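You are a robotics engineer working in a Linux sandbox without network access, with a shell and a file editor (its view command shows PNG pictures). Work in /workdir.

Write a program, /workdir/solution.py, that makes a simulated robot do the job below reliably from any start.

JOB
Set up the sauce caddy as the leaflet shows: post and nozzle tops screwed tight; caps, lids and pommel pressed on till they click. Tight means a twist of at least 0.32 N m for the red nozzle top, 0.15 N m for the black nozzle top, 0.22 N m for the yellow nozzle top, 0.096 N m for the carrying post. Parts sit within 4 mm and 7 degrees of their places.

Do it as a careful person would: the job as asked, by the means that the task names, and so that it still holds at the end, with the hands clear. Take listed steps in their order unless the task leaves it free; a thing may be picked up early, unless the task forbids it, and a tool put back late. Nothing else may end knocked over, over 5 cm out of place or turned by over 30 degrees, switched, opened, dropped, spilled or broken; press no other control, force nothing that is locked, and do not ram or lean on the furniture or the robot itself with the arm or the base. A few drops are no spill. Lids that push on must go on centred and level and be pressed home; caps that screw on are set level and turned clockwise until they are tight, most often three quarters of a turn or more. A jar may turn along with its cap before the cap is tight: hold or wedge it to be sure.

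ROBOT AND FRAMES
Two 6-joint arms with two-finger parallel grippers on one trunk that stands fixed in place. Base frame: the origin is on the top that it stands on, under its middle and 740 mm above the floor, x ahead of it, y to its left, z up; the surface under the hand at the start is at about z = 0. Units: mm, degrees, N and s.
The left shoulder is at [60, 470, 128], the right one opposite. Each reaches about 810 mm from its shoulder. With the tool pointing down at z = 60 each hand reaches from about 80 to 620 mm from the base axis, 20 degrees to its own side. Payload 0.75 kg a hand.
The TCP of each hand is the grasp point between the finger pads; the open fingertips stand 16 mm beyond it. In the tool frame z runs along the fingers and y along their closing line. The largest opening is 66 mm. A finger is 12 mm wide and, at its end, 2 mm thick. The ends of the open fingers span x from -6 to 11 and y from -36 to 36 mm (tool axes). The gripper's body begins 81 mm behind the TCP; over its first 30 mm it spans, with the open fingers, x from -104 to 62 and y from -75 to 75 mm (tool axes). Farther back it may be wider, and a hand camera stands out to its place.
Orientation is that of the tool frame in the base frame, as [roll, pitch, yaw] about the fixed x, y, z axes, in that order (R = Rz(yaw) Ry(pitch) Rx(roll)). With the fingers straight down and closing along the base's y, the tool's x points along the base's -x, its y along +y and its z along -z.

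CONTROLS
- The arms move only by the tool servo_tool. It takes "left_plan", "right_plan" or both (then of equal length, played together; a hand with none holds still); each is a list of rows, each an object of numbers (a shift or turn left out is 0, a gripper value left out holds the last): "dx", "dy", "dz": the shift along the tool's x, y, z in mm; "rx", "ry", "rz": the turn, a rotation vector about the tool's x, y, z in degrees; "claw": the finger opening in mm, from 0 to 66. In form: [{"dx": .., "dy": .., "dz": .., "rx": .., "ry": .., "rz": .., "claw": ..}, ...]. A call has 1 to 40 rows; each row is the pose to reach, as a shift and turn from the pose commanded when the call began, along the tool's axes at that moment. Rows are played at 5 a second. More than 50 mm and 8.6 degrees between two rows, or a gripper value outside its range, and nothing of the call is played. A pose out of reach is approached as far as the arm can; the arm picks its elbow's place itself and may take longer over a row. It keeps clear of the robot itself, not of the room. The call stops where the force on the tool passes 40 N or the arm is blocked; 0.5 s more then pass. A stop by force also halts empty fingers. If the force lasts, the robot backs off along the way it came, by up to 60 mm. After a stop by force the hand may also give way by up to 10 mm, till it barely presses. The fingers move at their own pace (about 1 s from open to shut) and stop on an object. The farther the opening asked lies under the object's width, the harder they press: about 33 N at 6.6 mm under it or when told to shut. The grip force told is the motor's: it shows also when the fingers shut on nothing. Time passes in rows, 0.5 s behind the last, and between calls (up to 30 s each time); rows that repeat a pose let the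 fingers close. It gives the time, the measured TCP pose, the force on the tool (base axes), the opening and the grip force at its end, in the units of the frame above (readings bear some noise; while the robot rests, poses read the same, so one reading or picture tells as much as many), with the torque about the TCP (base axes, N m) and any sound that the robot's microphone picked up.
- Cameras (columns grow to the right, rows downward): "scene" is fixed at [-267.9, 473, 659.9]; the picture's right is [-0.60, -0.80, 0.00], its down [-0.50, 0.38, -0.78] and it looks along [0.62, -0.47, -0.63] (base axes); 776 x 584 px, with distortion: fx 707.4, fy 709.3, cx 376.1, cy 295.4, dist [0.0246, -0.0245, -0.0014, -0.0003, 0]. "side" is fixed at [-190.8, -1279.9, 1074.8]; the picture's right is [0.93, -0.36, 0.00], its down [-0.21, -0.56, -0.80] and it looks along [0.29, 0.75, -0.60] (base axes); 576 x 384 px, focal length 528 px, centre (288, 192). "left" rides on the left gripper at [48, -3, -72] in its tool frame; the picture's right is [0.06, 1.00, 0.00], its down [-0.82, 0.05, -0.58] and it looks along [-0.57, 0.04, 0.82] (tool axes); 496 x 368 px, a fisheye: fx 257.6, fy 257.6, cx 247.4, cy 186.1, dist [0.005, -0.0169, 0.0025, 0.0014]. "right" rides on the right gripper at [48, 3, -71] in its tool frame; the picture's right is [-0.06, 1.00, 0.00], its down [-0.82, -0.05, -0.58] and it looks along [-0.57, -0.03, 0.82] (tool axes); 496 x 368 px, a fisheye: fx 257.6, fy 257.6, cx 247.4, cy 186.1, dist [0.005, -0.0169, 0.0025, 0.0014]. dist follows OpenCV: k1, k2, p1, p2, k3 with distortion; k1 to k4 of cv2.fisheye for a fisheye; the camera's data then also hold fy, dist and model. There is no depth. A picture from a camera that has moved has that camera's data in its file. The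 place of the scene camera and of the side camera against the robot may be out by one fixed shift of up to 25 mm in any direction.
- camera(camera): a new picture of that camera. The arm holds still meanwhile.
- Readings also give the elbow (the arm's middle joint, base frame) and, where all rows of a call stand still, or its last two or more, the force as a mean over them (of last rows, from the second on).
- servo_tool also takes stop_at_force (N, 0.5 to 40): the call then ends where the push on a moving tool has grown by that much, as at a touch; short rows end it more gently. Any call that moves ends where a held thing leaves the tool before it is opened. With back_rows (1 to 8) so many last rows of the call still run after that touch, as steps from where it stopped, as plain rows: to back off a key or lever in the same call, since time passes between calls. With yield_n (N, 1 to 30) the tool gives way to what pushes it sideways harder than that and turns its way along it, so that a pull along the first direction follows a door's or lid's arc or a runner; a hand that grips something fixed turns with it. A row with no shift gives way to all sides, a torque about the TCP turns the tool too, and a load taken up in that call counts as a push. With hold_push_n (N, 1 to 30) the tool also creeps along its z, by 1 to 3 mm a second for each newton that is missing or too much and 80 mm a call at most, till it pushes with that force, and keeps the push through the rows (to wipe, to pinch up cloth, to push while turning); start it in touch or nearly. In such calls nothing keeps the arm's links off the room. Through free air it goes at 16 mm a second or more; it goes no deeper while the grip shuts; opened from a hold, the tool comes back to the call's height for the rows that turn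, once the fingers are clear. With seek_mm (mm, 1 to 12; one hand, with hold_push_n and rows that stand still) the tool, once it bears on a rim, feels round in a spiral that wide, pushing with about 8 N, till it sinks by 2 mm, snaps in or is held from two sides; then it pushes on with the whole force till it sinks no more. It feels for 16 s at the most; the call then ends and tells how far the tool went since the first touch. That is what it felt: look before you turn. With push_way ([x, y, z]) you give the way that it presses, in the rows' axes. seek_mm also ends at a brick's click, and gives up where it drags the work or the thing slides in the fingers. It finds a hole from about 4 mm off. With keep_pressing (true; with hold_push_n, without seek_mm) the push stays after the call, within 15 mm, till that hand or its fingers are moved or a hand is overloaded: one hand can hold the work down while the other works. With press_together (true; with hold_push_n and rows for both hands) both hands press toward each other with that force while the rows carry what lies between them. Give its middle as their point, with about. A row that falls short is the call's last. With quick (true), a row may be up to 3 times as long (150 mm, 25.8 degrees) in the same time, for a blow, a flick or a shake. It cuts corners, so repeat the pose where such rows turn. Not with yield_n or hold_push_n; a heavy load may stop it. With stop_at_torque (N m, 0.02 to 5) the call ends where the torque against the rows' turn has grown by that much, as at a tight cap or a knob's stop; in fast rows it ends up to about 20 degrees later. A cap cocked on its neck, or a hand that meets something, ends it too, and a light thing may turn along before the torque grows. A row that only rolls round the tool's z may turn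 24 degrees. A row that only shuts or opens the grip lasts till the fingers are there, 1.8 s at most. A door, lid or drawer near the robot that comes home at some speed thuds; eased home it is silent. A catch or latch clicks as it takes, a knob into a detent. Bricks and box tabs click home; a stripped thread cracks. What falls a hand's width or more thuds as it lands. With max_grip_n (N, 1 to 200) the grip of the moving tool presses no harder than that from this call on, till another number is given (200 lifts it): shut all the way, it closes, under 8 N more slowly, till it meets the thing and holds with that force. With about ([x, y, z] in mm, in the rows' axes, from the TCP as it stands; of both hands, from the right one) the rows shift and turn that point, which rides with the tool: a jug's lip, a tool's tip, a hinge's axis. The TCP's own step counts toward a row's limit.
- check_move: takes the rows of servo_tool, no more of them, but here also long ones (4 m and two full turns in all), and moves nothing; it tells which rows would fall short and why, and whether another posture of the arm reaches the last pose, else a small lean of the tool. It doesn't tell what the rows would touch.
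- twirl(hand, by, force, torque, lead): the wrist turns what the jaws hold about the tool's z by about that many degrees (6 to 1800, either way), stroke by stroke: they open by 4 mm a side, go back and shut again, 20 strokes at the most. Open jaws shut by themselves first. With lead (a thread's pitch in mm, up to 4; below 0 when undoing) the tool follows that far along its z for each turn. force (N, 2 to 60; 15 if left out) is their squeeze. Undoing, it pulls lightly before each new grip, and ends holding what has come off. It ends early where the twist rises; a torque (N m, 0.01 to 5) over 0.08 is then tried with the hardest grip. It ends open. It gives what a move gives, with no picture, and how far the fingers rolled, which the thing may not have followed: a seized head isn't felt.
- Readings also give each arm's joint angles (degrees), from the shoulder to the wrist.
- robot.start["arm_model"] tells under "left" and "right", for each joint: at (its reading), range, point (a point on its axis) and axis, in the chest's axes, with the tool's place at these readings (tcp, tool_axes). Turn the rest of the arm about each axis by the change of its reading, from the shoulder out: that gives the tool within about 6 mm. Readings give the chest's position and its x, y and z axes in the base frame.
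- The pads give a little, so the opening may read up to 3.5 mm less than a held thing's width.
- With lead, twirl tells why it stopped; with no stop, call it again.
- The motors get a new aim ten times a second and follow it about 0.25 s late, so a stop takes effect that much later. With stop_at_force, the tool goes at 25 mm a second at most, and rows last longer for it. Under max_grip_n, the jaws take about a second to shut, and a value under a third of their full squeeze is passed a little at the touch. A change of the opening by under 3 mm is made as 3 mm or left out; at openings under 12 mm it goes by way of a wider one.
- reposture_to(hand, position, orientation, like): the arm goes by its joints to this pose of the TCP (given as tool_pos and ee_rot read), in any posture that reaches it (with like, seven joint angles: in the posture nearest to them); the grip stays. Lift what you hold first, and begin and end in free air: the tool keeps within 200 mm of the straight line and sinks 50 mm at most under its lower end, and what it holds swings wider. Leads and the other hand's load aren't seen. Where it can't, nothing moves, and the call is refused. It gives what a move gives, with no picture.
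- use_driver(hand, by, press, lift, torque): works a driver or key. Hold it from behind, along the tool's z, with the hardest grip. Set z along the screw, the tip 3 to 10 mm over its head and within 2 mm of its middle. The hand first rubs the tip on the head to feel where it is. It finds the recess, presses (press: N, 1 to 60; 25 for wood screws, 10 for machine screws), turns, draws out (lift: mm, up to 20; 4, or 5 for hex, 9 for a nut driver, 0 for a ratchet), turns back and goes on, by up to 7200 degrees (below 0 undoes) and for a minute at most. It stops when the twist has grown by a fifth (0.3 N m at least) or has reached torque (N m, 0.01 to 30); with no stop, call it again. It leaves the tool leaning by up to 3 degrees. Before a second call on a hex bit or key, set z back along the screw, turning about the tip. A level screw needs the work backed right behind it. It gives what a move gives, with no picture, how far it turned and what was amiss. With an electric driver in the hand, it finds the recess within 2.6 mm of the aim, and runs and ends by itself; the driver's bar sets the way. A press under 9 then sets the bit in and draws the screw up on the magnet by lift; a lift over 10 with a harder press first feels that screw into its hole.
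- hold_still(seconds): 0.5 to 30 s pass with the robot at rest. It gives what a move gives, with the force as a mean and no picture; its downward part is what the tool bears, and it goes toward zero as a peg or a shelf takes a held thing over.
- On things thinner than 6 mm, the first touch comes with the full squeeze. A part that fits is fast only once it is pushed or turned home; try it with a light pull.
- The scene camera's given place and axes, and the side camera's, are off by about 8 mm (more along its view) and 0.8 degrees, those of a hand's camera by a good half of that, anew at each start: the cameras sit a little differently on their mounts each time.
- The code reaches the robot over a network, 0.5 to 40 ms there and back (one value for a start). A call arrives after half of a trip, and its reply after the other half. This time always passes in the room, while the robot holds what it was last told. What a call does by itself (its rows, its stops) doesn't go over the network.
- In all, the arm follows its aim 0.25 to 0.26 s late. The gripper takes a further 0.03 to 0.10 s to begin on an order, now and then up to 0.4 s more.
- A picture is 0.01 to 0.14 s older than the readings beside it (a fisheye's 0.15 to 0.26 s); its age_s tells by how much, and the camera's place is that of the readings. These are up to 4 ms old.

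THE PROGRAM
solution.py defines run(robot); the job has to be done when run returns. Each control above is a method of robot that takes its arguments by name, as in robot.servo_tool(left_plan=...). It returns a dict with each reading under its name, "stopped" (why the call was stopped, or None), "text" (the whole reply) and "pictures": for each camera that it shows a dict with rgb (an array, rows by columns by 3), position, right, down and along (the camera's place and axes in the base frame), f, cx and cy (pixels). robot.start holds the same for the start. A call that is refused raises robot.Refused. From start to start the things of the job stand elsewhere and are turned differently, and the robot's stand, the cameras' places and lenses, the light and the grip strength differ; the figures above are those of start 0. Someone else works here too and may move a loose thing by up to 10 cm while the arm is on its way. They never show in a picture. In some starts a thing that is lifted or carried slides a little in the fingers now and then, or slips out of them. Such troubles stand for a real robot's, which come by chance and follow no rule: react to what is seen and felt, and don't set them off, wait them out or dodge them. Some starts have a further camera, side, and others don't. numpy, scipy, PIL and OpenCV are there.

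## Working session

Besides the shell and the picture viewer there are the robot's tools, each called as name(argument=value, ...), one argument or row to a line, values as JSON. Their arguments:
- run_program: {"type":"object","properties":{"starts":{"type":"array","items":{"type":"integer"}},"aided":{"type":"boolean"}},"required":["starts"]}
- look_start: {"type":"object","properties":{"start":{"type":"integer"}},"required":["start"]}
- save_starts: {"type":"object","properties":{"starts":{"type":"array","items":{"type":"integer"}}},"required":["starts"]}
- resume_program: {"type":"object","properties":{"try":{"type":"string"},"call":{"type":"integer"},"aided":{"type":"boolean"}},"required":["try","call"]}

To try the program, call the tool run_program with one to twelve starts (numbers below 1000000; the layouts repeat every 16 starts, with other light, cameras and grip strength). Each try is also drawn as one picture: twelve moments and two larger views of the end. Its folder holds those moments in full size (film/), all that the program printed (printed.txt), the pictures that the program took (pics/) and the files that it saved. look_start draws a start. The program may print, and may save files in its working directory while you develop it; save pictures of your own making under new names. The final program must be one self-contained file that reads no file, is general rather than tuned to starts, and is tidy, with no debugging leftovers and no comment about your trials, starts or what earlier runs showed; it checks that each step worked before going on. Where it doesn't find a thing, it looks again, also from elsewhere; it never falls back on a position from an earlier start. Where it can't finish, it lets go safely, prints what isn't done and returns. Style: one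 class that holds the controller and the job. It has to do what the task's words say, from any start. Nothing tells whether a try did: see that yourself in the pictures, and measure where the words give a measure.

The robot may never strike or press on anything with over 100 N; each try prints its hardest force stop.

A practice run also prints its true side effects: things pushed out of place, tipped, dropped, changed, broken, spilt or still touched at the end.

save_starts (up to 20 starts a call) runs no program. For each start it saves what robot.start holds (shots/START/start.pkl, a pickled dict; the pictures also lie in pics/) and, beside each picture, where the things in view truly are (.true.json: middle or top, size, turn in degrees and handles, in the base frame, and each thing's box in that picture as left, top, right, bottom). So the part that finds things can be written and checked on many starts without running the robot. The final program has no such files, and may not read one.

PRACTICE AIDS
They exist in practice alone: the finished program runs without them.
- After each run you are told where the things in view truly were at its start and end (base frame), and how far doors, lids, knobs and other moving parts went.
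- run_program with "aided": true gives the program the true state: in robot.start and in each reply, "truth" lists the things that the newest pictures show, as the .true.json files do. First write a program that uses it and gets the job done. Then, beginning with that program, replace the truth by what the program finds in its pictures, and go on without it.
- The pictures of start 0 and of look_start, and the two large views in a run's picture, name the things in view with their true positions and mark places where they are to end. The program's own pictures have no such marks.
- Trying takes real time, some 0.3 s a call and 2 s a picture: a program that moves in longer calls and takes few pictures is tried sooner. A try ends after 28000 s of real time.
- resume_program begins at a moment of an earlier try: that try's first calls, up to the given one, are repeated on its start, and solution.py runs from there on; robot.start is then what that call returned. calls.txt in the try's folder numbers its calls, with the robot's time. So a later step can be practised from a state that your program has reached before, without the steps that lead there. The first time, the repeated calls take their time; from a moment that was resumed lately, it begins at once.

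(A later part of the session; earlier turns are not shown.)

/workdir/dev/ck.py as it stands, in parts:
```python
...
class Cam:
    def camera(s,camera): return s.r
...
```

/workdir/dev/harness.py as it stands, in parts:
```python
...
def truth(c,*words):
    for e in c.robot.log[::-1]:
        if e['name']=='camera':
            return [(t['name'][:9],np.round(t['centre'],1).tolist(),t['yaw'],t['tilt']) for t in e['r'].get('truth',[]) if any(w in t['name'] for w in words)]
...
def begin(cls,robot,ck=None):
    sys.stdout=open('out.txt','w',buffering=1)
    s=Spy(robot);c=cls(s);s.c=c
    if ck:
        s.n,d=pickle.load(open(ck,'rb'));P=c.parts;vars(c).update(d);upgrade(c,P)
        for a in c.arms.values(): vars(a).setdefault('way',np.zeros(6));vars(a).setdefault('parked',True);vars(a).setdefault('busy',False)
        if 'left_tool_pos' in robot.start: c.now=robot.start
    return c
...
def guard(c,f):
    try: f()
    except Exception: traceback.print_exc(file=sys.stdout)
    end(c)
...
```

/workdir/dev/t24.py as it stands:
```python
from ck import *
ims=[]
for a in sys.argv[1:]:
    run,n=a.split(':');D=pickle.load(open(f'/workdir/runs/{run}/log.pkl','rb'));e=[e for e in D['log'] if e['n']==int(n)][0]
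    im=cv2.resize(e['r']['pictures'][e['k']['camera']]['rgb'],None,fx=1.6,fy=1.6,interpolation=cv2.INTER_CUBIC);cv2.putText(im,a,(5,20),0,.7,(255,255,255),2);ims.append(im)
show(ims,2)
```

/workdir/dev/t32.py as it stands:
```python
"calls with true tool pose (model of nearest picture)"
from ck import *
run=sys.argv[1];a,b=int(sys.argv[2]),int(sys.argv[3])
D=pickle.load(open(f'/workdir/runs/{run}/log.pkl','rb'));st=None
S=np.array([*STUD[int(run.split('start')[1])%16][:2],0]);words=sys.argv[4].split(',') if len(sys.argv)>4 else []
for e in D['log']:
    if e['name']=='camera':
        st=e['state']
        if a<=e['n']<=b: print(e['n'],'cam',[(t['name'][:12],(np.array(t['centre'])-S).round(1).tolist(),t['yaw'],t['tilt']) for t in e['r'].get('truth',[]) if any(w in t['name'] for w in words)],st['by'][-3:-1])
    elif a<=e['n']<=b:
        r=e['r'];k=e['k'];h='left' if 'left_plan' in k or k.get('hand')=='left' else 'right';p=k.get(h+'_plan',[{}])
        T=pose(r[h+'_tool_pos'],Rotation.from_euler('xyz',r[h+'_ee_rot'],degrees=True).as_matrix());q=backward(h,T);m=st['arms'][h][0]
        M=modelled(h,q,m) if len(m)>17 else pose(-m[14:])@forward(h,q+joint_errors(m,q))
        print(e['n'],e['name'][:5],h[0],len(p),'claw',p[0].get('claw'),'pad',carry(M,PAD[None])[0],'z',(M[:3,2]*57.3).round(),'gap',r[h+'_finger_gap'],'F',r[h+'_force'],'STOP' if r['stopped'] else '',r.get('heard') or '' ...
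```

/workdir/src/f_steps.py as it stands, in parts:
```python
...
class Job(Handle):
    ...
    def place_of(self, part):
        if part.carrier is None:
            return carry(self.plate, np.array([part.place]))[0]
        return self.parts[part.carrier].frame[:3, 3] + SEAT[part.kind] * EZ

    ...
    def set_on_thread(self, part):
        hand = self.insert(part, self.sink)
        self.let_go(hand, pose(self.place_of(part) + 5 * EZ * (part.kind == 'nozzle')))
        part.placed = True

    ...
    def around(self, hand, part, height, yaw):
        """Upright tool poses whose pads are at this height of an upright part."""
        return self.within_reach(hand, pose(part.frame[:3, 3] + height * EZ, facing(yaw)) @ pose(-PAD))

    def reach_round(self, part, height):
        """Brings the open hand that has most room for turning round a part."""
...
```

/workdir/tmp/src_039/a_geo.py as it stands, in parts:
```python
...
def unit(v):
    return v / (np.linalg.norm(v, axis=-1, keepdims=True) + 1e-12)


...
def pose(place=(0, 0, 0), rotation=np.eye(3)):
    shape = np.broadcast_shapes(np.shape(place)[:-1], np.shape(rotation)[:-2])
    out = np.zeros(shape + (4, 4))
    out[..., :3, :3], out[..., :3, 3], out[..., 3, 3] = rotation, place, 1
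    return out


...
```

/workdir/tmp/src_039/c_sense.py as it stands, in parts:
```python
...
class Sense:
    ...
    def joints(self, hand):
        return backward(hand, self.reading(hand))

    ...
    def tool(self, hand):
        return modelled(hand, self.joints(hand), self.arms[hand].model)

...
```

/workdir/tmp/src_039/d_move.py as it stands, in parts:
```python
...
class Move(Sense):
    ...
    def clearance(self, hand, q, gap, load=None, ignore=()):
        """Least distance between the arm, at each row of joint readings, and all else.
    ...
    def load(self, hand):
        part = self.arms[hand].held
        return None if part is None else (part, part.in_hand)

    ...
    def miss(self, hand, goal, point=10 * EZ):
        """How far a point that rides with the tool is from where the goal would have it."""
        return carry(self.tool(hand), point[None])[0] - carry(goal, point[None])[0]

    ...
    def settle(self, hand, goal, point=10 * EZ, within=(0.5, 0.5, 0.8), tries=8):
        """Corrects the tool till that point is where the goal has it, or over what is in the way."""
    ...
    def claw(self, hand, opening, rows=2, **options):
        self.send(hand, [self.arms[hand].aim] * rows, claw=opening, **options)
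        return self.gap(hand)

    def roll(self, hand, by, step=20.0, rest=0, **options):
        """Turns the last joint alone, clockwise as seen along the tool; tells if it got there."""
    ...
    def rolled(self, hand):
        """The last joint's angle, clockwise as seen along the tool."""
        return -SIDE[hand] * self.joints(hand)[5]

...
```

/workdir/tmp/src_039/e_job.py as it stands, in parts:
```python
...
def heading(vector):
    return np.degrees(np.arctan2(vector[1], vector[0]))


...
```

View /workdir/tmp/a.png

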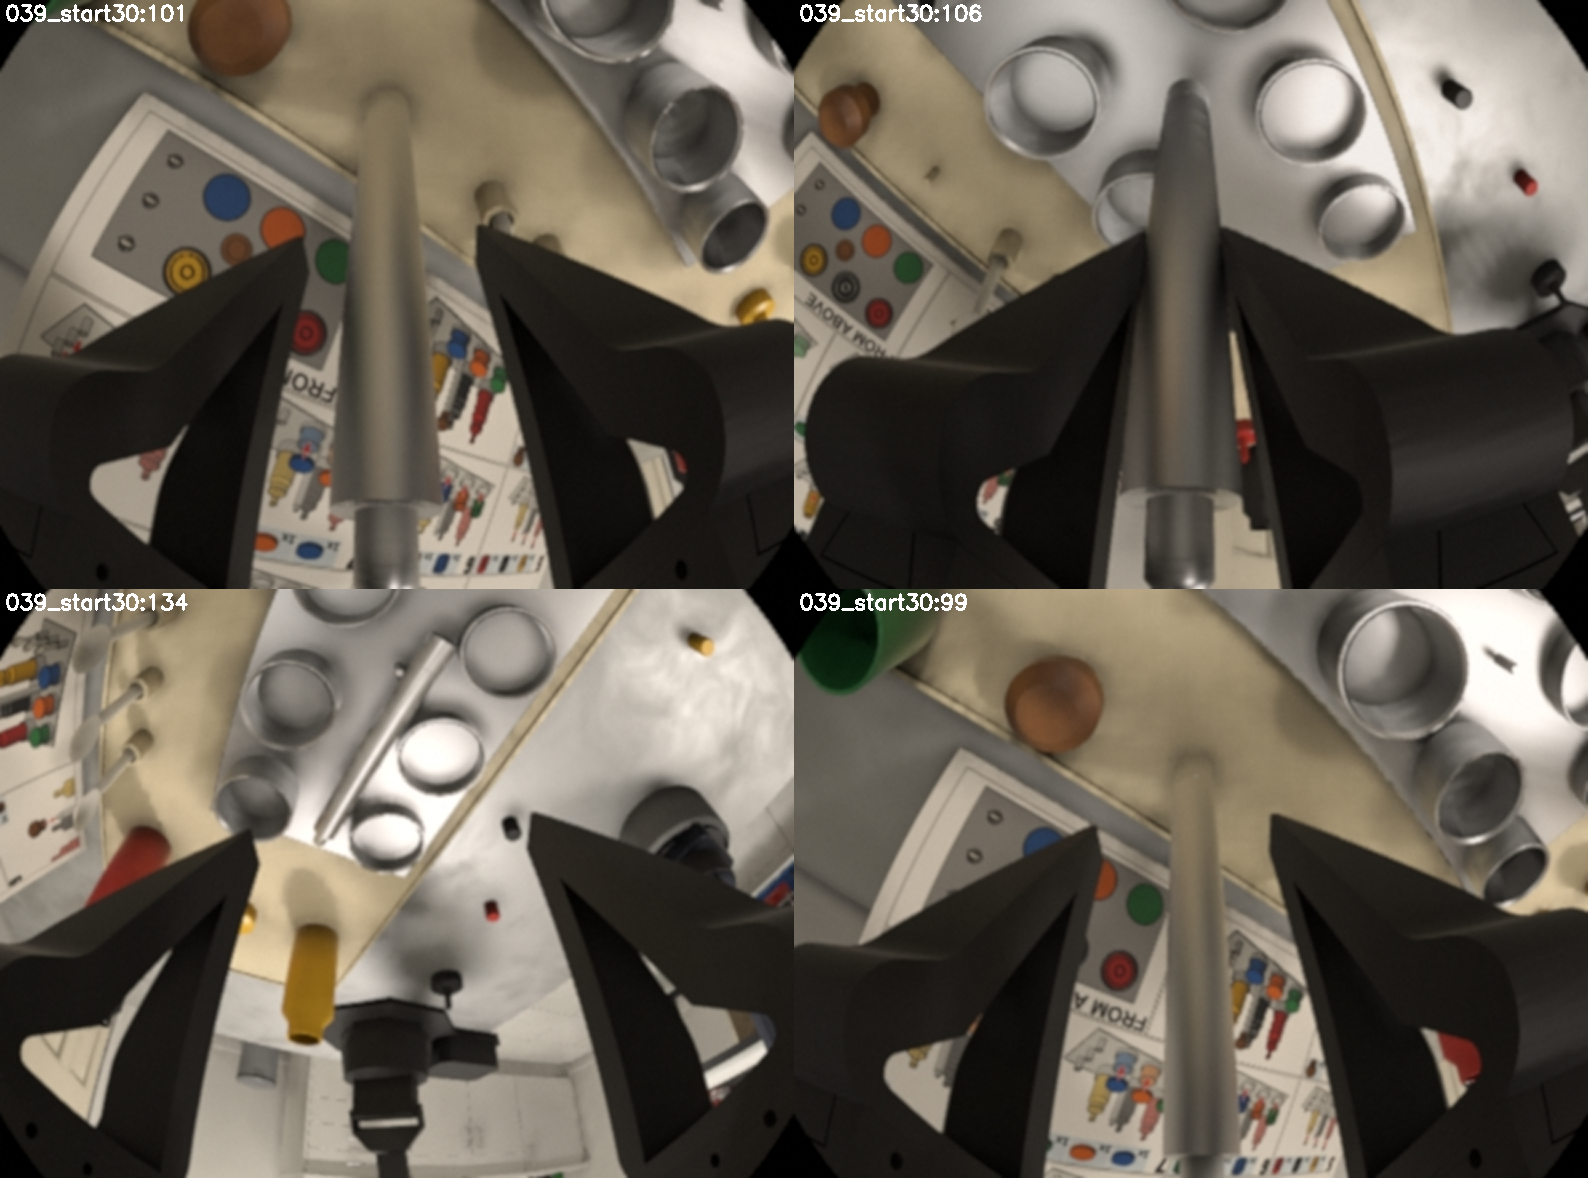

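```bash
cd /workdir/dev; python t32.py 039_start32 314 346 "black nozzle,black squ" | cut -c1-220; python t24.py 039_start32:312 039_start32:316 039_start32:345 039_start32:347
```

```text
314 servo l 4 claw None pad [-72.6 279.4  49.7] z [ 12.  -0. -56.] gap 38.9 F [-0.1, 0.0, -8.0]  
315 servo l 17 claw None pad [-24.7  37.3 152.8] z [ -0. -12. -56.] gap 38.9 F [-7.3, 14.3, -6.0]  
316 cam [('black squeez', [50.0, 38.0, 72.0], 51.0, 0), ('black nozzle', [-25.0, 36.0, 165.0], -57.0, 1)] ['size_up', 'look']
317 servo l 5 claw None pad [ 50.6  38.1 153.3] z [ -0. -12. -56.] gap 38.9 F [-8.6, 15.2, -4.5]  
318 servo l 1 claw None pad [ 49.5  36.5 146.3] z [ -0. -12. -56.] gap 38.9 F [10.1, -17.5, 4.1]  
319 servo l 1 claw None pad [ 48.8  36.9 144.3] z [ -0. -12. -56.] gap 38.9 F [12.4, -19.4, 5.0]  
320 servo l 4 claw None pad [ 49.2  37.2 139.1] z [  0. -13. -56.] gap 38.9 F [9.7, -15.7, 8.1]  
321 servo l 3 claw None pad [ 49.1  37.1 149.8] z [ -0. -12. -56.] gap 38.9 F [-9.1, 16.9, -5.9]  
322 servo l 1 claw None pad [ 49.9  37.9 147. ] z [ -0. -12. -56.] gap 38.9 F [2.1, -2.2, 5.4]  
323 servo l 4 claw None pad [ 49.6  37.8 132.7] z [ -0. -12. -56.] gap 38.9 F [11.8, -18.5, 5.9]  
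324 servo l 2 claw None pad [ 49.5  38.3 132.6] z [  0. -12. -56.] gap 38.9 F [3.3, -6.0, 1.5]  
325 servo l 4 claw 62.0 pad [ 48.9  39.2 129.6] z [  0. -12. -56.] gap 62.0 F [10.6, -16.4, 3.4]  
326 servo l 4 claw 52.0 pad [ 48.5  37.5 128.7] z [  0.  -0. -57.] gap 51.9 F [-10.5, 20.5, -7.3]  
327 servo l 8 claw None pad [ 48.5  32.7 125.2] z [  0.   0. -57.] gap 51.9 F [7.0, -13.3, 5.4]  
328 servo l 1 claw None pad [ 48.4  37.1 127.9] z [  0.  -0. -57.] gap 51.9 F [13.3, -25.0, 4.8]  
329 servo l 1 claw None pad [ 50.5  38.4 130.6] z [  0.  -1. -57.] gap 51.9 F [5.9, -11.7, -2.0]  
330 servo l 1 claw None pad [ 49.9  38.2 130.8] z [  0.  -0. -57.] gap 51.9 F [2.9, -4.9, 5.0]  
331 servo l 2 claw 0.0 pad [ 49.6  38.5 130.7] z [  0.  -0. -57.] gap 38.1 F [-4.1, 7.8, -0.2]  
332 servo l 1 claw None pad [ 51.   40.3 129.9] z [  0.  -0. -57.] gap 38.1 F [-1.9, 5.3, 14.2]  
333 servo l 25 claw None pad [ 59.9  40.3 129.6] z [  1.  -1. -57.] gap 38.3 F [-3.8, 7.6, -1.9] STOP 
334 servo l 3 claw 52.0 pad [ 49.9  36.9 139.9] z [  1.  -1. -57.] gap 52.1 F [-11.4, 21.0, -7.1]  
335 servo l 6 claw None pad [ 50.4  39.8 137.9] z [  1.  -1. -57.] gap 52.1 F [2.2, -4.9, 4.0]  
336 servo l 1 claw None pad [ 49.6  37.6 140.1] z [  1.  -1. -57.] gap 52.1 F [-11.6, 21.0, -6.7]  
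337 servo l 2 claw None pad [ 48.1  37.8 128.9] z [ -0.  -0. -57.] gap 52.1 F [1.0, -2.5, 4.3]  
338 servo l 1 claw None pad [ 50.5  37.4 126. ] z [ -0.   0. -57.] gap 52.1 F [4.0, -6.6, 4.0]  
339 servo l 1 claw None pad [ 50.8  38.5 128.3] z [  0.  -0. -57.] gap 52.1 F [14.5, -25.1, 5.6]  
340 servo l 2 claw 0.0 pad [ 50.8  38.7 131.5] z [  1.  -1. -57.] gap 35.2 F [11.6, -21.4, 4.4]  
341 servo l 4 claw 53.2 pad [ 50.7  38.9 131.1] z [  0.  -1. -57.] gap 53.2 F [8.0, -13.9, 1.2]  
342 servo l 3 claw None pad [ 49.   69.5 130.2] z [  0.  -1. -57.] gap 53.2 F [11.4, -20.2, 3.2]  
343 servo l 15 claw None pad [-46.  357.  281.6] z [  0.  -1. -57.] gap 53.2 F [4.7, -6.2, 5.6]  
344 servo r 11 claw 66.0 pad [ 40.6  36.5 222.7] z [  8.   9. -56.] gap 65.8 F [-4.8, -8.2, -1.3]  
345 cam [('black squeez', [54.0, 26.0, 72.0], 59.0, 0), ('black nozzle', [54.0, 26.0, 144.0], -109.0, 0)] ['look_from', 'look']
346 servo r 3 claw 66.0 pad [  5.9  -7.9 225.5] z [  0.   0. -57.] gap 65.8 F [8.4, 16.7, 4.8]  
```

View /workdir/tmp/a.png

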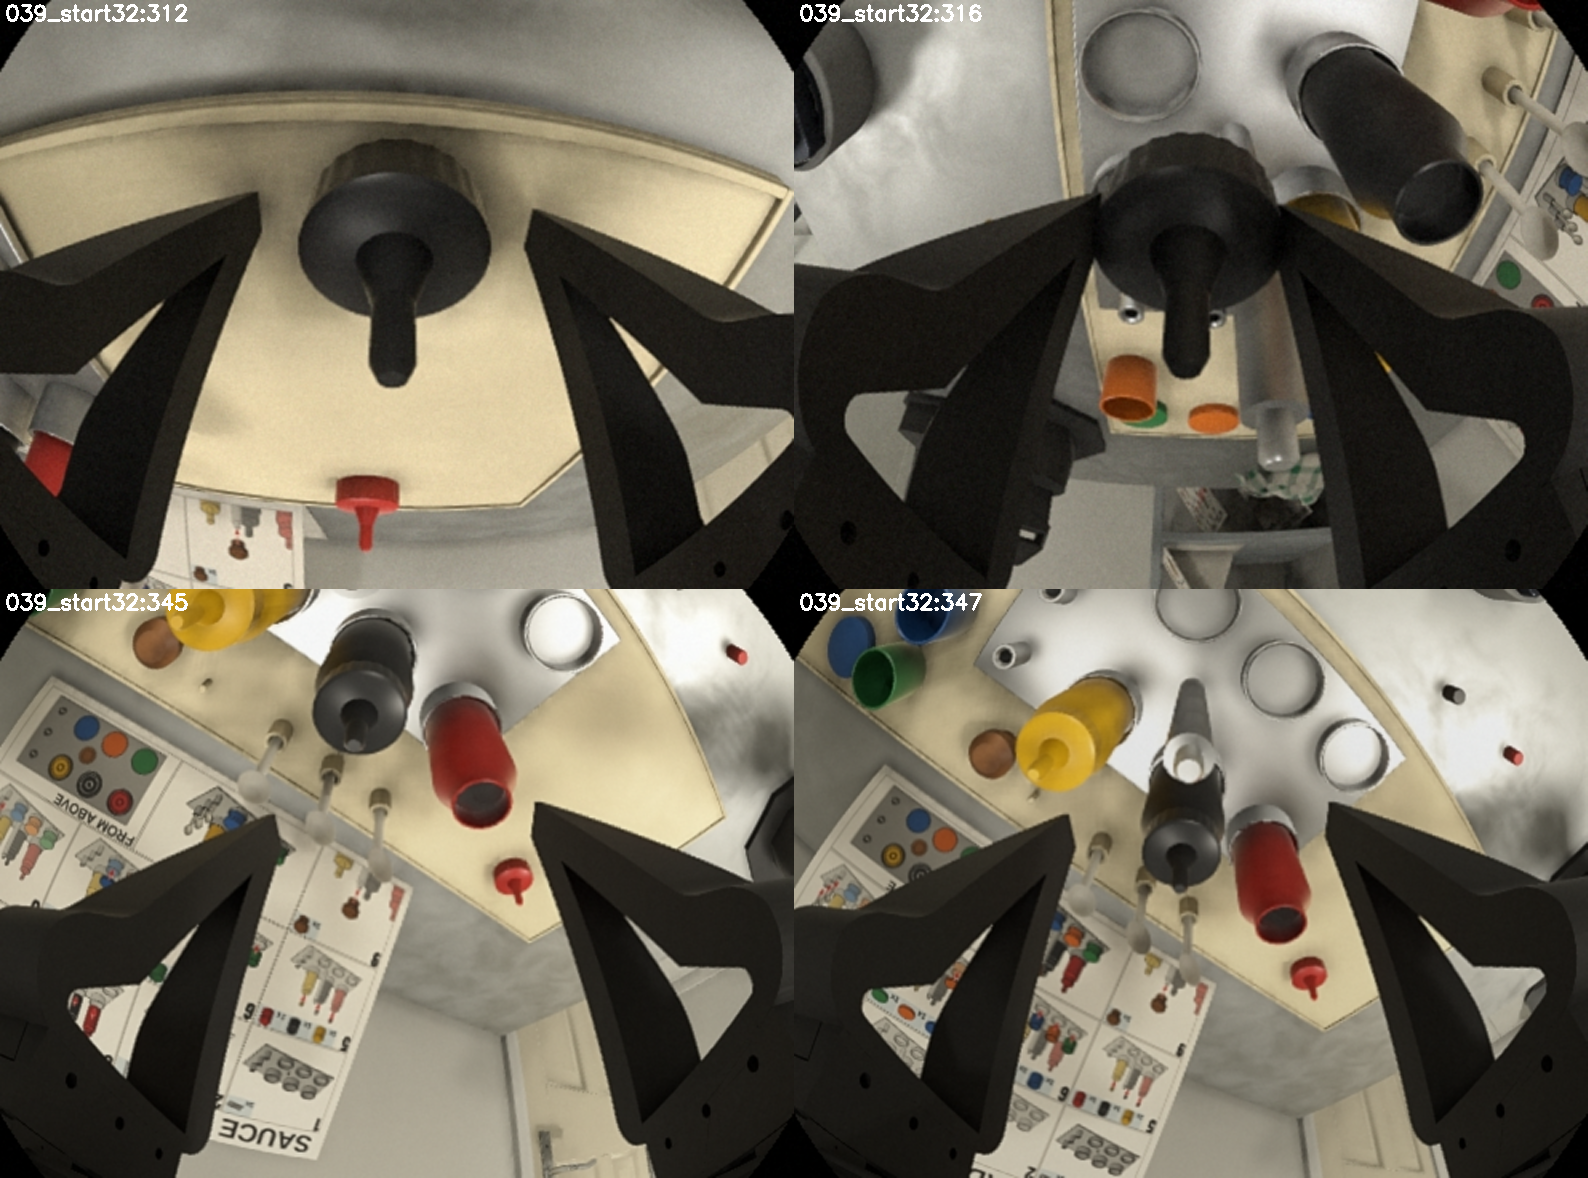

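```bash
cd /workdir/dev; python - <<'E'
import pickle
D=pickle.load(open('/workdir/runs/039_start32/log.pkl','rb'))
for e in D['log']:
    if 330<=e['n']<=335: print(e['n'],e['r']['text'][:900],'\n')
E
grep -n "mount black nozzle" -A22 ../runs/037_start0/out.txt | head -50 | cut -c1-200
```

```text
330 clock: 523.6
left_tool_pos: [326.5, -15.0, 142.1]
left_ee_rot: [-179.8, -0.2, -96.8]
left_force: [2.9, -4.9, 5.0]
left_moment: [0.15, 0.2, -0.02]
left_finger_gap: 51.9
left_grip_force: 0.0
left_joint angles: [61.2, 45.6, 0.0, 35.6, 0.0, 98.5, 144.3]
left_elbow: [183.2, 245.9, 296.0]
right_tool_pos: [232.1, -303.5, 290.9]
right_ee_rot: [178.1, -1.5, -178.4]
right_force: [2.6, 1.0, 0.1]
right_moment: [0.07, -0.03, 0.0]
right_finger_gap: 61.6
right_grip_force: 0.2
right_joint angles: [42.0, -21.5, 0.0, 99.7, 2.5, 101.7, 40.9]
right_elbow: [18.9, -506.1, 429.1]
left joints allow a turn about the tool's z of: [320.0, -30.0]
chest position: [-0.2, 0.0, 128.0]
chest axes: [[1.0, 0.0, 0.0], [0.0, 1.0, 0.0], [0.0, 0.0, 1.0]] 

331 clock: 524.7
left_tool_pos: [326.2, -14.7, 142.0]
left_ee_rot: [-179.9, -0.1, -96.8]
left_force: [-4.1, 7.8, -0.2]
left_mean force: [-2.45, 5.58, 0.8]
left_moment: [-0.4, -0.11, -0.02]
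left_finger_gap: 38.1
left_grip_force: 23.0
left_joint angles: [61.2, 45.6, 0.0, 35.6, 0.0, 98.6, 144.4]
left_elbow: [182.9, 246.0, 295.1]
right_tool_pos: [232.1, -303.5, 290.9]
right_ee_rot: [178.1, -1.5, -178.4]
right_force: [1.6, 0.0, -0.4]
right_mean force: [1.53, 1.61, 0.47]
right_moment: [0.09, 0.02, 0.02]
right_finger_gap: 61.6
right_grip_force: 0.0
right_joint angles: [42.0, -21.5, 0.0, 99.7, 2.5, 101.7, 40.9]
right_elbow: [18.9, -506.1, 429.1]
left joints allow a turn about the tool's z of: [320.0, -30.0]
chest position: [-0.2, 0.0, 128.0]
chest axes: [[1.0, 0.0, 0.0], [0.0, 1.0, 0.0], [0.0, 0.0, 1.0]] 

332 clock: 525.5
left_tool_pos: [327.6, -12.9, 141.2]
left_ee_rot: [-179.8, 0.1, -96.6]
left_force: [-1.9, 5.3, 14.2]
left_moment: [-0.49, -0.08, 0.02]
left_finger_gap: 38.1
left_grip_force: 23.4
left_joint angles: [61.1, 45.3, 0.0, 36.3, -0.2, 98.3, 144.4]
left_elbow: [183.0, 247.0, 297.1]
right_tool_pos: [232.1, -303.5, 290.7]
right_ee_rot: [178.1, -1.5, -178.4]
right_force: [1.9, 1.0, 0.6]
right_moment: [0.05, -0.03, 0.01]
right_finger_gap: 61.6
right_grip_force: 0.1
right_joint angles: [42.0, -21.5, 0.0, 99.7, 2.5, 101.7, 40.9]
right_elbow: [18.9, -506.9, 428.9]
left joints allow a turn about the tool's z of: [320.0, -30.0]
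chest position: [-0.2, 0.0, 128.0]
chest axes: [[1.0, 0.0, 0.0002], [0.0, 1.0, 0.0], [-0.0002, 0.0, 1.0]] 

333 clock: 527.8
left_tool_pos: [338.0, -13.4, 140.9]
left_ee_rot: [-178.9, 0.7, -153.4]
left_force: [-3.8, 7.6, -1.9]
left_moment: [-0.23, 0.01, -0.02]
left_finger_gap: 38.3
left_grip_force: 22.9
left_joint angles: [60.3, 46.1, 0.0, 34.7, -0.6, 98.0, 86.8]
left_elbow: [187.0, 246.0, 293.2]
right_tool_pos: [232.0, -303.5, 290.7]
right_ee_rot: [178.1, -1.5, -178.4]
right_force: [2.3, 1.4, 3.9]
right_moment: [-0.14, 0.24, 0.03]
right_finger_gap: 61.6
right_grip_force: 0.1
right_joint angles: [42.0, -21.5, 0.0, 99.7, 2.5, 101.7, 40.9]
right_elbow: [18.9, -506.9, 428.9]
left joints allow a turn about the tool's z of: [260.0, -80.0]
chest position: [-0.2, 0.0, 128.0]
chest axes: [[1.0, 0.0, 0.0], [0.0, 1.0, 0.0], [0.0, 0.0, 1.0]]
stopped in row 6 (left hand): the torque grew by the amount asked; the commanded pose is now the measured one 

334 clock: 529.3
left_tool_pos: [328.2, -16.7, 151.2]
left_ee_rot: [-178.9, -0.1, -153.2]
left_force: [-11.4, 21.0, -7.1]
left_mean force: [-10.18, 18.51, -6.62]
left_moment: [-0.27, -0.24, 0.03]
left_finger_gap: 52.1
left_grip_force: 0.0
left_joint angles: [61.1, 46.2, 0.0, 32.7, 0.2, 100.0, 87.9]
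left_elbow: [184.8, 245.0, 293.1]
right_tool_pos: [232.0, -303.5, 290.6]
right_ee_rot: [178.1, -1.5, -178.4]
right_force: [3.3, 2.1, 3.6]
right_mean force: [2.62, 1.87, 3.16]
right_moment: [-0.14, 0.19, 0.04]
right_finger_gap: 61.6
right_grip_force: 0.0
right_joint angles: [42.0, -21.5, 0.0, 99.8, 2.5, 101.7, 40.9]
right_elbow: [18.9, -506.9, 428.9]
left joints allow a turn about the tool's z of: [260.0, -80.0]
chest position: [-0.2, 0.0, 128.0]
chest axes: [[1.0, 0.0, 0.0], [0.0, 1.0, 0.0], [0.0, 0.0, 1.0]] 

335 clock: 531.2
left_tool_pos: [327.8, -17.0, 149.2]
left_ee_rot: [179.6, 0.9, 86.5]
left_force: [2.2, -4.9, 4.0]
left_moment: [0.25, 0.15, -0.01]
left_finger_gap: 52.1
left_grip_force: 0.0
left_joint angles: [61.2, 46.1, 0.0, 33.1, 0.1, 99.8, -32.4]
left_elbow: [183.9, 244.1, 293.1]
right_tool_pos: [232.0, -303.6, 290.5]
right_ee_rot: [178.1, -1.5, -178.4]
right_force: [2.0, 0.8, 2.6]
right_moment: [-0.1, 0.17, 0.02]
right_finger_gap: 61.6
right_grip_force: 0.0
right_joint angles: [42.0, -21.5, 0.0, 99.8, 2.5, 101.7, 40.9]
right_elbow: [18.9, -506.9, 428.9]
left joints allow a turn about the tool's z of: [140.0, -200.0]
chest position: [-0.2, 0.0, 128.0]
chest axes: [[1.0, 0.0, 0.0], [0.0, 1.0, 0.0], [0.0, 0.0, 1.0]] 

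185:>mount black nozzle [341] t=518.6
186-  >take black nozzle {cost=6.51 hand=left grip=<[-1.7  0.  18.4] z[ 11.9  -0.  -56. ]> gap=62.00 goal=<[ 50.5  38.8 117. ] z[-0.   0.  57.3]>} [341] t=518.6
187-    refit black nozzle -> True 0.89 <[-73.1 279.2   8.9] z[-0.  -0.  57.3]> [344]
188-    refit black nozzle -> True 0.88 <[-72.5 278.7   9.3] z[-0.   0.  57.3]> [347]
189-  take black nozzle -> True  [349]
190-  check_hold left -> 0.94 <[ 2.1 -0.  18.3] z[-12.  -0. -56.]> [351]
191-  sight black bottle -> 0.58 <[45.6 33.6 15. ] z[-0.   0.  57.3]> [351]
192-   entered [0. 0. 0.] [ 0.4 -1.  11.7]
193-   entered [0.  0.4 0. ] [ 0.4 -0.8 11.8]
194-   entered [-0.4  0.4  0. ] [ 0.6 -0.2 11.6]
195-  check_hold left -> 0.94 <[ 2.1  0.  18.3] z[-12.  -0. -56.]> [371]
196-  sight black bottle -> 0.63 <[46.2 34.9 15. ] z[-0.   0.  57.3]> [371]
197-   entered [-0.8  0.4  0. ] [ 0.7 -0.9 11.5]
198-   entered [-0.8  0.8  0. ] [ 0.7 -1.4 11.5]
199-   entered [-0.8  0.8  0. ] [-0.5  0.  11.6]
200-  check_hold left -> 0.94 <[ 2.1  0.  18.3] z[-12.  -0. -56.]> [391]
201-  sight black bottle -> 0.63 <[46.6 35.2 15. ] z[-0.   0.  57.3]> [391]
202-   entered [0.8 1.2 0. ] [ 0.8 -1.4 11.4]
203-   entered [0.4 1.6 0. ] [ 1.4 -1.7 11.7]
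204-   entered [0.4 1.6 0. ] [ 0.9 -1.5 11.5]
205-  check_hold left -> 0.94 <[ 2.1  0.  18.3] z[-12.  -0. -56.]> [410]
206-  sight black bottle -> 0.61 <[46.4 35.1 15. ] z[-0.   0.  57.3]> [410]
207-   entered [0.  1.6 0. ] [ 2.3 -0.9 11.4]
--
210:!mount black nozzle Trouble('the black nozzle does not go in') [428]
211-black nozzle: the black nozzle does not go in
212->recover black nozzle [428] t=606.8
213-MARK trouble428 call 428 t=606.8
214-      check_hold left -> 0.96 <[ 2.2  0.1 18.3] z[-12.  -0. -56.]> [431]
215-      refit black nozzle -> True 0.93 <[-59.2 220.    9.1] z[ 0.   0.  57.3]> [435]
216-    set_down left -> None  [435]
217-  put_aside left -> None  [435]
218-  find black nozzle -> None <[-58.9 219.5   9. ] z[-0.  -0.  57.3]> [437]
219-recover black nozzle -> None  [437]
220:>mount black nozzle [437] t=619.3
221-  >take black nozzle {cost=6.91 hand=left grip=<[ 1.6  0.4 18.4] z[-11.5  -3.1 -56. ]> gap=62.00 goal=<[ 46.3  35.  117. ] z[ 0.  -0.  57.3]>} [437] t=619.3
222-    refit black nozzle -> True 0.91 <[-58.9 220.1   9. ] z[ 0.   0.  57.3]> [439]
223-    refit black nozzle -> True 0.76 <[-59.8 219.5   9.2] z[ 0.   0.  57.3]> [442]
224-  take black nozzle -> True  [444]
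225-  check_hold left -> 0.93 <[ 1.5  0.1 17.6] z[-12.2  -0.  -56. ]> [446]
226-  sight black bottle -> 0.65 <[46.3 35.  15. ] z[-0.   0.  57.3]> [446]
227-   entered [0. 0. 0.] [ 1.6  0.4 12. ]
228-   entered [0. 0. 0.] [ 1.4  0.1 12. ]
229-   entered [-0.4  0.   0. ] [ 0.6 -1.2 11.9]
230-  check_hold left -> 0.95 <[ 1.4  0.1 17.7] z[-12.2  -0.  -56. ]> [470]
231-  sight black bottle -> 0.67 <[46.5 34.4 15. ] z[-0.   0.  57.3]> [470]
232-   entered [-0.4  0.4  0. ] [ 0.5  0.1 11.7]
233-   entered [-0.8  0.   0. ] [-0.2  0.5 12. ]
234-   entered [-0.8 -0.4  0. ] [ 0.9 -1.  11.8]
235-  check_hold left -> 0.93 <[ 1.4  0.1 17.7] z[-12.2  -0.  -56. ]> [491]
```

```bash
cd /workdir/dev; cat > t60.py <<'E'
"plate slides by truth (bottle centres) vs tracked plate"
from ck import *
for run in sys.argv[1:]:
    D=pickle.load(open(f'/workdir/runs/{run}/log.pkl','rb'));S=np.array([*STUD[int(run.split('start')[1])%16][:2]])
    last={};out=[];ln=0
    for e in D['log']:
        if e['name']!='camera': continue
        st=e['state'];mv=[]
        for t in e['r'].get('truth',[]):
            if 'squeeze' in t['name'] and st['parts'][t['name'].split()[0]+' bottle'][2] and abs(t['centre'][2]-72)<2:
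                p=np.array(t['centre'][:2])-S;k=t['name'][:3]
                if k in last and np.linalg.norm(p-last[k][0])>=2.2: mv.append(f"{k}{(p-last[k][0]).round().astype(int).tolist()}@{last[k][1]}")
                last[k]=(p,e['n'])
        todo=[k for k,v in st['parts'].items() if not v[2]]
        if mv: print(run[-8:],e['n'],todo[0] if todo else '',st['by'][-2],' '.join(mv))
E
python t60.py $(cd ../runs; ls -d 03[789]_start*) 2>&1 | cut -c1-150
```

```text
7_start0 1257 black nozzle look red[17, -32]@1236 bla[18, -31]@1236 yel[19, -32]@1236
_start12 418 yellow nozzle look yel[-2, -1]@365
_start12 446 black nozzle look bla[-2, -1]@428
_start14 436 red nozzle look red[2, -1]@388
_start15 577 red nozzle look red[-2, 1]@515
7_start3 513 black nozzle look bla[1, 3]@463
7_start3 577 red nozzle look red[-2, 5]@524 bla[-1, 3]@524 yel[1, 3]@524
7_start6 375 yellow nozzle look yel[-2, -1]@313
7_start7 304 black nozzle look bla[-2, 1]@258
7_start7 361 red nozzle look red[0, 3]@313 bla[1, 2]@313 yel[1, 2]@313
7_start9 430 black nozzle look bla[3, 0]@372
7_start9 592 black cap look bla[-2, 2]@579
_start16 300 yellow nozzle look red[1, -2]@253
_start16 362 black nozzle look red[-2, -3]@313 yel[-1, -3]@313
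_start16 455 red nozzle look red[-1, 3]@402
_start22 325 yellow nozzle look red[0, -3]@272 bla[-1, -3]@272 yel[-5, -4]@272
_start28 327 yellow nozzle look yel[1, 2]@276
_start17 381 black nozzle look red[0, -3]@326 bla[-1, -2]@326 yel[0, -4]@326
_start18 388 black nozzle look red[-1, -2]@335
_start19 358 yellow nozzle look red[-3, -4]@302 bla[-3, -4]@302 yel[-3, -5]@302
_start19 421 black nozzle look red[0, -3]@368 bla[2, -1]@368 yel[0, -3]@368
_start19 540 red nozzle look red[-1, 2]@490
_start20 329 yellow nozzle look yel[-1, 2]@278
_start20 394 black nozzle look red[2, -6]@339 bla[0, -8]@339 yel[2, -6]@339
_start21 406 red nozzle look red[-1, -2]@352
_start26 436 red nozzle look red[-2, 4]@393 bla[-1, 3]@393 yel[1, 3]@393
_start27 713 red nozzle look red[-1, 2]@659
_start29 331 yellow nozzle look red[-1, -2]@284 bla[-1, -2]@284
_start30 517 post look bla[0, 3]@463
_start31 328 yellow nozzle look yel[-1, -2]@273
_start32 345 black nozzle look red[4, -13]@316 bla[4, -12]@316 yel[7, -12]@316
```

```bash
cd /workdir; cat dev/harness.py; cat > solution.py <<'E'
import sys,pickle; sys.path[:0]=['/workdir/src','/workdir/dev']
import cv2, numpy as np
def run(robot):
    D=pickle.load(open('/workdir/runs/039_start32/log.pkl','rb'))
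    for e in D['log']:
        if 307<=e['n']<=333:
            r=getattr(robot,e['name'])(**e['k'])
            if e['name']!='camera': print(e['n'],r['left_tool_pos'],e['r']['left_tool_pos'],r['stopped'])
            if e['n'] in (325,326,327,330,333):
                r=robot.camera(camera='left')
                print('   ',[(t['name'],t['centre'],t['tilt']) for t in r['truth'] if 'squeeze' in t['name'] or 'black noz' in t['name']])
                if e['n'] in (326,327): robot.camera(camera='scene')
E
```

```text
import sys,pickle,time,os,traceback,copy
import numpy as np
np.set_printoptions(suppress=True,linewidth=170,precision=1)
def snapshot(c):
    return dict(parts={k:(p.frame,p.in_hand,p.done) for k,p in c.parts.items()},arms={h:(a.model.copy(),a.held and a.held.name) for h,a in c.arms.items()},gains=dict(c.gains),plate=c.plate,by=[f.name for f in traceback.extract_stack() if '/src/' in f.filename or 'solution' in f.filename])
def truth(c,*words):
    for e in c.robot.log[::-1]:
        if e['name']=='camera':
            return [(t['name'][:9],np.round(t['centre'],1).tolist(),t['yaw'],t['tilt']) for t in e['r'].get('truth',[]) if any(w in t['name'] for w in words)]
class Spy:
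    "robot wrapper that logs"
    def __init__(s,r,n=0): s.r=r;s.start=r.start;s.Refused=r.Refused;s.log=[];s.n=n;s.c=None
    def __getattr__(s,name):
        f=getattr(s.r,name)
        def g(**k):
            r=f(**k);s.n+=1
            s.log.append(dict(n=s.n,name=name,k=k,r=r,last=s.c.now if s.c is not None and name=='camera' else None,state=snapshot(s.c) if s.c is not None and name=='camera' else None))
            t=[l for l in r['text'].split('\n') if not l.startswith(('left_','right_','chest','clock','stops so')) and 'joints allow' not in l] if name!='camera' else []
            if t: print(f'   [{s.n} {name}]',' | '.join(t)[:420])
            return r
        return g
def mark(c,name):
    d={k:v for k,v in vars(c).items() if k!='robot'}
    pickle.dump((c.robot.n,d),open(f'ck_{name}.pkl','wb'));print(f'MARK {name} call {c.robot.n} t={c.now["clock"]}')
def begin(cls,robot,ck=None):
    sys.stdout=open('out.txt','w',buffering=1)
    s=Spy(robot);c=cls(s);s.c=c
    if ck:
        s.n,d=pickle.load(open(ck,'rb'));P=c.parts;vars(c).update(d);upgrade(c,P)
        for a in c.arms.values(): vars(a).setdefault('way',np.zeros(6));vars(a).setdefault('parked',True);vars(a).setdefault('busy',False)
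        if 'left_tool_pos' in robot.start: c.now=robot.start
    return c
def end(c): pickle.dump(dict(start=c.robot.start,log=c.robot.log),open('log.pkl','wb'));mark(c,'end')
def guard(c,f):
    try: f()
    except Exception: traceback.print_exc(file=sys.stdout)
    end(c)
def st(c,h,tag=''):
    M=c.tool(h);print(tag,h[0],'tcp',M[:3,3],'z',(M[:3,2]*57.3).round(1)[:2],'gap',c.gap(h),'grip',c.now[h+'_grip_force'],'F',c.now[h+'_force'],'M',c.now[h+'_moment'],'t',c.now['clock'])
def sideview(c,h,target,dist,yaws,leans,minclear=6):
    "tool pose whose camera has target ~18 deg above its axis"
    import e_job as J
    best=None
    for l in leans:
        for y in yaws:
            R=J.facing(y,l);T=J.pose(np.array(target,float)-R@(c.arms[h].mount[:3,3]+dist*J.unit(np.array([-.25,0,1]))),R)
            q=c.joints_for(h,T)
            if J.joint_room(q)>0 and c.clearance(h,q[None],66)[0]>minclear: print('sideview',y,l);return T

def short(v):
    from types import SimpleNamespace as N
    if isinstance(v,N): return getattr(v,'name',None) or ('view' if hasattr(v,'rgb') else '{'+' '.join(f'{k}={short(x)}' for k,x in vars(v).items())+'}')
    if isinstance(v,np.ndarray):
        if v.shape==(4,4): return f'<{v[:3,3]} z{(v[:3,2]*57.3).round(1)}>'
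        return str(v.round(2)) if v.size<10 else f'arr{v.shape}'
    if isinstance(v,(tuple,list)): return '('+','.join(short(x) for x in v[:6])+')'
    if isinstance(v,float): return f'{v:.2f}'
    return str(v)
def trace(cls,names):
    "subclass that prints calls and results"
    class T(cls): pass
    depth=[0]
    def wrap(n):
        f=getattr(cls,n)
        def g(s,*a,**k):
            pre='  '*depth[0];depth[0]+=1;n0=s.robot.n
            big=n in('take','mount','survey','recover')
            if big: print(pre+f'>{n}',*[short(x) for x in a],f'[{n0}] t={s.now["clock"]}')
            try: r=f(s,*a,**k)
            except Exception as e: print(pre+f'!{n}',*[short(x) for x in a][:1],repr(e),f'[{s.robot.n}]');raise
            finally: depth[0]-=1
            extra=''
            for x in a:
                if hasattr(x,'kind') and n in('refit','inspect','find','sight'): extra=('%.2f '%x.score if n=='refit' else '')+short(x.frame)
            if n=='check_hold': extra=short(s.arms[a[0]].held.in_hand)
            if n=='look': r_=f'agree {r.agree}'
            else: r_=short(r)
            print(pre+f'{n}',*[short(x) for x in a][:1],'->',r_,extra,f'[{s.robot.n}]')
            return r
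        setattr(T,n,g)
    for n in names.split():
        if hasattr(cls,n): wrap(n)
    return T

def upgrade(c,P):
    "old checkpoints -> current part list"
    old=c.parts
    if 'brown pommel' in old:
        old['pommel']=old.pop('brown pommel');old['first spoon'],old['third spoon']=old['third spoon'],old['first spoon']
        for k,p in P.items():
            p.frame=old[k].frame
            if p.place is not None and np.hypot(*(p.frame[:2,3]-p.place[:2]))<6 or p.kind=='nozzle' and p.frame[2,3]>100: p.placed=p.done=True
        c.parts=P
    else:
        for k,p in P.items():
            for a,v in vars(p).items(): vars(old[k]).setdefault(a,v)
            old[k].colour,old[k].place=p.colour,p.place

NAMES='mount take refit check_hold hand_over righting inspect find set_down sight reach_round recover put_aside press_from_above'
def whole(Job,robot,ck=None):
    class X(Job):
        def mount(s,p):
            Job.mount(s,p);mark(s,p.name.replace(' ','_'))
        def survey(s):
            if ck: return
            Job.survey(s);mark(s,'survey')
            for p in s.parts.values(): print('  ',p.name,short(p.frame))
        def recover(s,p):
            mark(s,f'trouble{s.robot.n}');Job.recover(s,p)
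    c=begin(trace(X,NAMES),robot,ck)
    guard(c,lambda:print('LEFT OVER',c.work() or c.finish(),'plate',short(c.plate),heading_(c.plate)))
def heading_(f): return round(float(np.degrees(np.arctan2(f[1,0],f[0,0]))),2)
```

resume_program(
  try="039_start32",
  call=306,
  aided=true,
)

```text
start 32: the program ran to its end; ended at 530 s after 34 calls; force stops 0; side effects: caddy top black is still touched; picture: runs/040_start32/film.png
truly, at the start (base frame, mm): red squeeze bottle middle [328.0, 292.0, 66.0], turned -123.0 degrees; black squeeze bottle middle [392.0, 144.0, 66.0], turned 97.0 degrees; yellow squeeze bottle middle [133.0, 331.0, 57.0], turned -159.0 degrees; green relish pot middle [407.0, -275.0, 31.0], turned -90.0 degrees; relish spoon middle [427.0, 60.0, 60.0], turned -90.0 degrees; orange relish pot middle [212.0, -292.0, 31.0], turned -44.0 degrees; relish spoon middle [427.0, 10.0, 60.0], turned -90.0 degrees; blue relish pot middle [341.0, -260.0, 31.0], turned -5.0 degrees; relish spoon middle [427.0, -40.0, 60.0], turned -90.0 degrees; red nozzle top middle [407.0, 218.0, 31.0], turned -90.0 degrees; red tip cap middle [154.0, 141.0, 7.0], turned 59.0 degrees; black nozzle top middle [205.0, 224.0, 31.0], turned 33.0 degrees; black tip cap middle [398.0, 368.0, 7.0], turned -128.0 degrees; yellow nozzle top middle [317.0, 218.0, 31.0], turned -90.0 degrees; yellow tip cap middle [362.0, 375.0, 7.0], turned 38.0 degrees; green pot lid middle [219.0, -373.0, 15.0], turned -177.0 degrees
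truly, at the end (base frame, mm): red squeeze bottle middle [327.0, 63.0, 72.0], turned -153.0 degrees; black squeeze bottle middle [326.0, -16.0, 72.0], turned 49.0 degrees; yellow squeeze bottle middle [325.0, -97.0, 72.0], turned -17.0 degrees; green relish pot middle [407.0, -275.0, 31.0], turned -90.0 degrees; relish spoon middle [427.0, 60.0, 60.0], turned -90.0 degrees; orange relish pot middle [212.0, -292.0, 31.0], turned -44.0 degrees; relish spoon middle [427.0, 10.0, 60.0], turned -90.0 degrees; blue relish pot middle [341.0, -260.0, 31.0], turned -5.0 degrees; relish spoon middle [427.0, -40.0, 60.0], turned -90.0 degrees; red nozzle top middle [407.0, 218.0, 31.0], turned -90.0 degrees; red tip cap middle [99.0, 167.0, 9.0], turned -71.0 degrees; black nozzle top middle [326.0, -17.0, 142.0], turned 14.0 degrees; black tip cap middle [125.0, 76.0, 9.0], turned 155.0 degrees; yellow nozzle top middle [325.0, -97.0, 138.0], turned 33.0 degrees; yellow tip cap middle [114.0, -136.0, 9.0], turned 105.0 degrees; green pot lid middle [219.0, -373.0, 15.0], turned -177.0 degrees
307 [233.1, 304.1, 291.7] [233.2, 304.1, 291.7] None
308 [196.9, 227.3, 65.2] [197.4, 227.1, 65.2] None
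310 [202.3, 224.3, 30.4] [202.4, 224.6, 30.1] None
311 [203.1, 224.9, 30.0] [203.6, 225.9, 29.4] None
313 [203.9, 226.4, 30.2] [204.0, 226.0, 30.2] None
314 [204.3, 225.6, 60.2] [203.8, 226.2, 60.0] None
315 [252.8, -16.4, 163.0] [252.7, -17.0, 163.6] None
317 [328.5, -17.4, 164.1] [327.9, -16.5, 164.4] None
318 [327.6, -17.3, 153.9] [326.8, -18.1, 157.4] None
319 [326.8, -16.7, 153.3] [326.1, -17.7, 155.4] None
320 [326.9, -16.6, 150.2] [326.5, -17.2, 150.2] None
321 [326.3, -16.3, 161.3] [326.4, -17.4, 160.9] None
322 [327.5, -16.2, 157.2] [327.2, -16.7, 158.1] None
323 [327.2, -16.0, 143.6] [326.9, -16.7, 143.8] None
324 [327.1, -15.9, 143.5] [326.8, -16.2, 143.7] None
325 [326.6, -15.4, 140.6] [326.2, -15.3, 140.7] None
    [('red squeeze bottle', [327.0, 63.0, 72.0], 0), ('black squeeze bottle', [327.0, -18.0, 72.0], 0), ('yellow squeeze bottle', [325.0, -97.0, 72.0], 0), ('black nozzle top', [327.0, -18.0, 144.0], 0)]
326 [325.8, -19.6, 140.2] [325.9, -19.5, 140.0] None
    [('red squeeze bottle', [327.0, 63.0, 72.0], 0), ('black squeeze bottle', [327.0, -18.0, 72.0], 0), ('yellow squeeze bottle', [325.0, -97.0, 72.0], 0), ('black nozzle top', [327.0, -18.0, 144.0], 0)]
327 [327.3, -19.1, 138.0] [325.2, -20.6, 136.5] None
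    [('red squeeze bottle', [327.0, 63.0, 72.0], 0), ('black squeeze bottle', [327.0, -18.0, 72.0], 0), ('yellow squeeze bottle', [325.0, -97.0, 72.0], 0), ('black nozzle top', [327.0, -18.0, 144.0], 0)]
328 [325.1, -15.7, 138.8] [325.0, -16.1, 139.2] None
329 [326.5, -14.8, 142.4] [327.1, -14.7, 141.9] None
330 [326.2, -15.0, 142.3] [326.5, -15.0, 142.1] None
    [('red squeeze bottle', [327.0, 63.0, 72.0], 0), ('black squeeze bottle', [327.0, -18.0, 72.0], 0), ('yellow squeeze bottle', [325.0, -97.0, 72.0], 0), ('black nozzle top', [327.0, -18.0, 144.0], 0)]
331 [326.6, -14.8, 141.9] [326.2, -14.7, 142.0] None
332 [326.5, -14.2, 141.5] [327.6, -12.9, 141.2] None
333 [324.8, -15.1, 139.0] [338.0, -13.4, 140.9] None
    [('red squeeze bottle', [327.0, 63.0, 72.0], 0), ('black squeeze bottle', [326.0, -16.0, 72.0], 0), ('yellow squeeze bottle', [325.0, -97.0, 72.0], 0), ('black nozzle top', [326.0, -17.0, 142.0], 1)]
```

```bash
cd /workdir; cat > solution.py <<'E'
import sys,pickle; sys.path[:0]=['/workdir/src','/workdir/dev']
from f_steps import *
from harness import *
def run(robot):
    c=begin(Job,robot,'/workdir/runs/039_start32/ck_yellow_nozzle.pkl')
    def go():
        n=c.parts['black nozzle'];c.set_on_thread(n);n.frame=pose(c.place_of(n)+5*EZ);h=c.reach_round(n,8)
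        u=-unit(n.frame[:3,3]*[1,1,0])
        for off,dz in ((0,0),(2,0),(2,-4),(4,-4),(5.5,-4)):
            c.claw(h,52)
            for k,target in enumerate((140,-140)):
                t=c.around(h,n,8,heading(-c.tool(h)[:3,0]))
                c.settle(h,pose(off*u+dz*EZ)@t,within=(.6,.6,1),tries=5)
                a=c.miss(h,t,PAD);c.roll(h,target-c.rolled(h),24)
                t=c.around(h,n,8,heading(-c.tool(h)[:3,0]));b=c.miss(h,t,PAD)
                q=np.tile(c.joints(h),(60,1));q[:,5]=np.linspace(-140,140,60)
                c.robot.camera(camera=h)
                print(off,dz,h,'toward post %.1f %.1f dz %.1f %.1f'%(a@u,b@u,a[2],b[2]),'model clearance %.1f'%c.clearance(h,q,52,None,[n,c.parts['black bottle']]).min(),truth(c,'squeeze','black noz'))
    guard(c,go)
E
```

```text
(no output)
```

resume_program(
  try="039_start32",
  call=306,
  aided=true,
)

```text
start 32: the program ran to its end; ended at 606 s after 99 calls; force stops 0; side effects: none; picture: runs/041_start32/film.png
truly, at the start (base frame, mm): red squeeze bottle middle [328.0, 292.0, 66.0], turned -123.0 degrees; black squeeze bottle middle [392.0, 144.0, 66.0], turned 97.0 degrees; yellow squeeze bottle middle [133.0, 331.0, 57.0], turned -159.0 degrees; green relish pot middle [407.0, -275.0, 31.0], turned -90.0 degrees; relish spoon middle [427.0, 60.0, 60.0], turned -90.0 degrees; orange relish pot middle [212.0, -292.0, 31.0], turned -44.0 degrees; relish spoon middle [427.0, 10.0, 60.0], turned -90.0 degrees; blue relish pot middle [341.0, -260.0, 31.0], turned -5.0 degrees; relish spoon middle [427.0, -40.0, 60.0], turned -90.0 degrees; red nozzle top middle [407.0, 218.0, 31.0], turned -90.0 degrees; red tip cap middle [154.0, 141.0, 7.0], turned 59.0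 degrees; black nozzle top middle [205.0, 224.0, 31.0], turned 33.0 degrees; black tip cap middle [398.0, 368.0, 7.0], turned -128.0 degrees; yellow nozzle top middle [317.0, 218.0, 31.0], turned -90.0 degrees; yellow tip cap middle [362.0, 375.0, 7.0], turned 38.0 degrees; green pot lid middle [219.0, -373.0, 15.0], turned -177.0 degrees
truly, at the end (base frame, mm): red squeeze bottle middle [324.0, 57.0, 72.0], turned -152.0 degrees; black squeeze bottle middle [324.0, -21.0, 72.0], turned 58.0 degrees; yellow squeeze bottle middle [324.0, -102.0, 72.0], turned -16.0 degrees; green relish pot middle [407.0, -275.0, 31.0], turned -90.0 degrees; relish spoon middle [427.0, 60.0, 60.0], turned -90.0 degrees; orange relish pot middle [212.0, -292.0, 31.0], turned -44.0 degrees; relish spoon middle [427.0, 10.0, 60.0], turned -90.0 degrees; blue relish pot middle [341.0, -260.0, 31.0], turned -5.0 degrees; relish spoon middle [427.0, -40.0, 60.0], turned -90.0 degrees; red nozzle top middle [407.0, 218.0, 31.0], turned -90.0 degrees; red tip cap middle [99.0, 167.0, 9.0], turned -71.0 degrees; black nozzle top middle [324.0, -21.0, 144.0], turned -49.0 degrees; black tip cap middle [125.0, 76.0, 9.0], turned 155.0 degrees; yellow nozzle top middle [324.0, -102.0, 138.0], turned 34.0 degrees; yellow tip cap middle [114.0, -136.0, 9.0], turned 105.0 degrees; green pot lid middle [219.0, -373.0, 15.0], turned -177.0 degrees
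```

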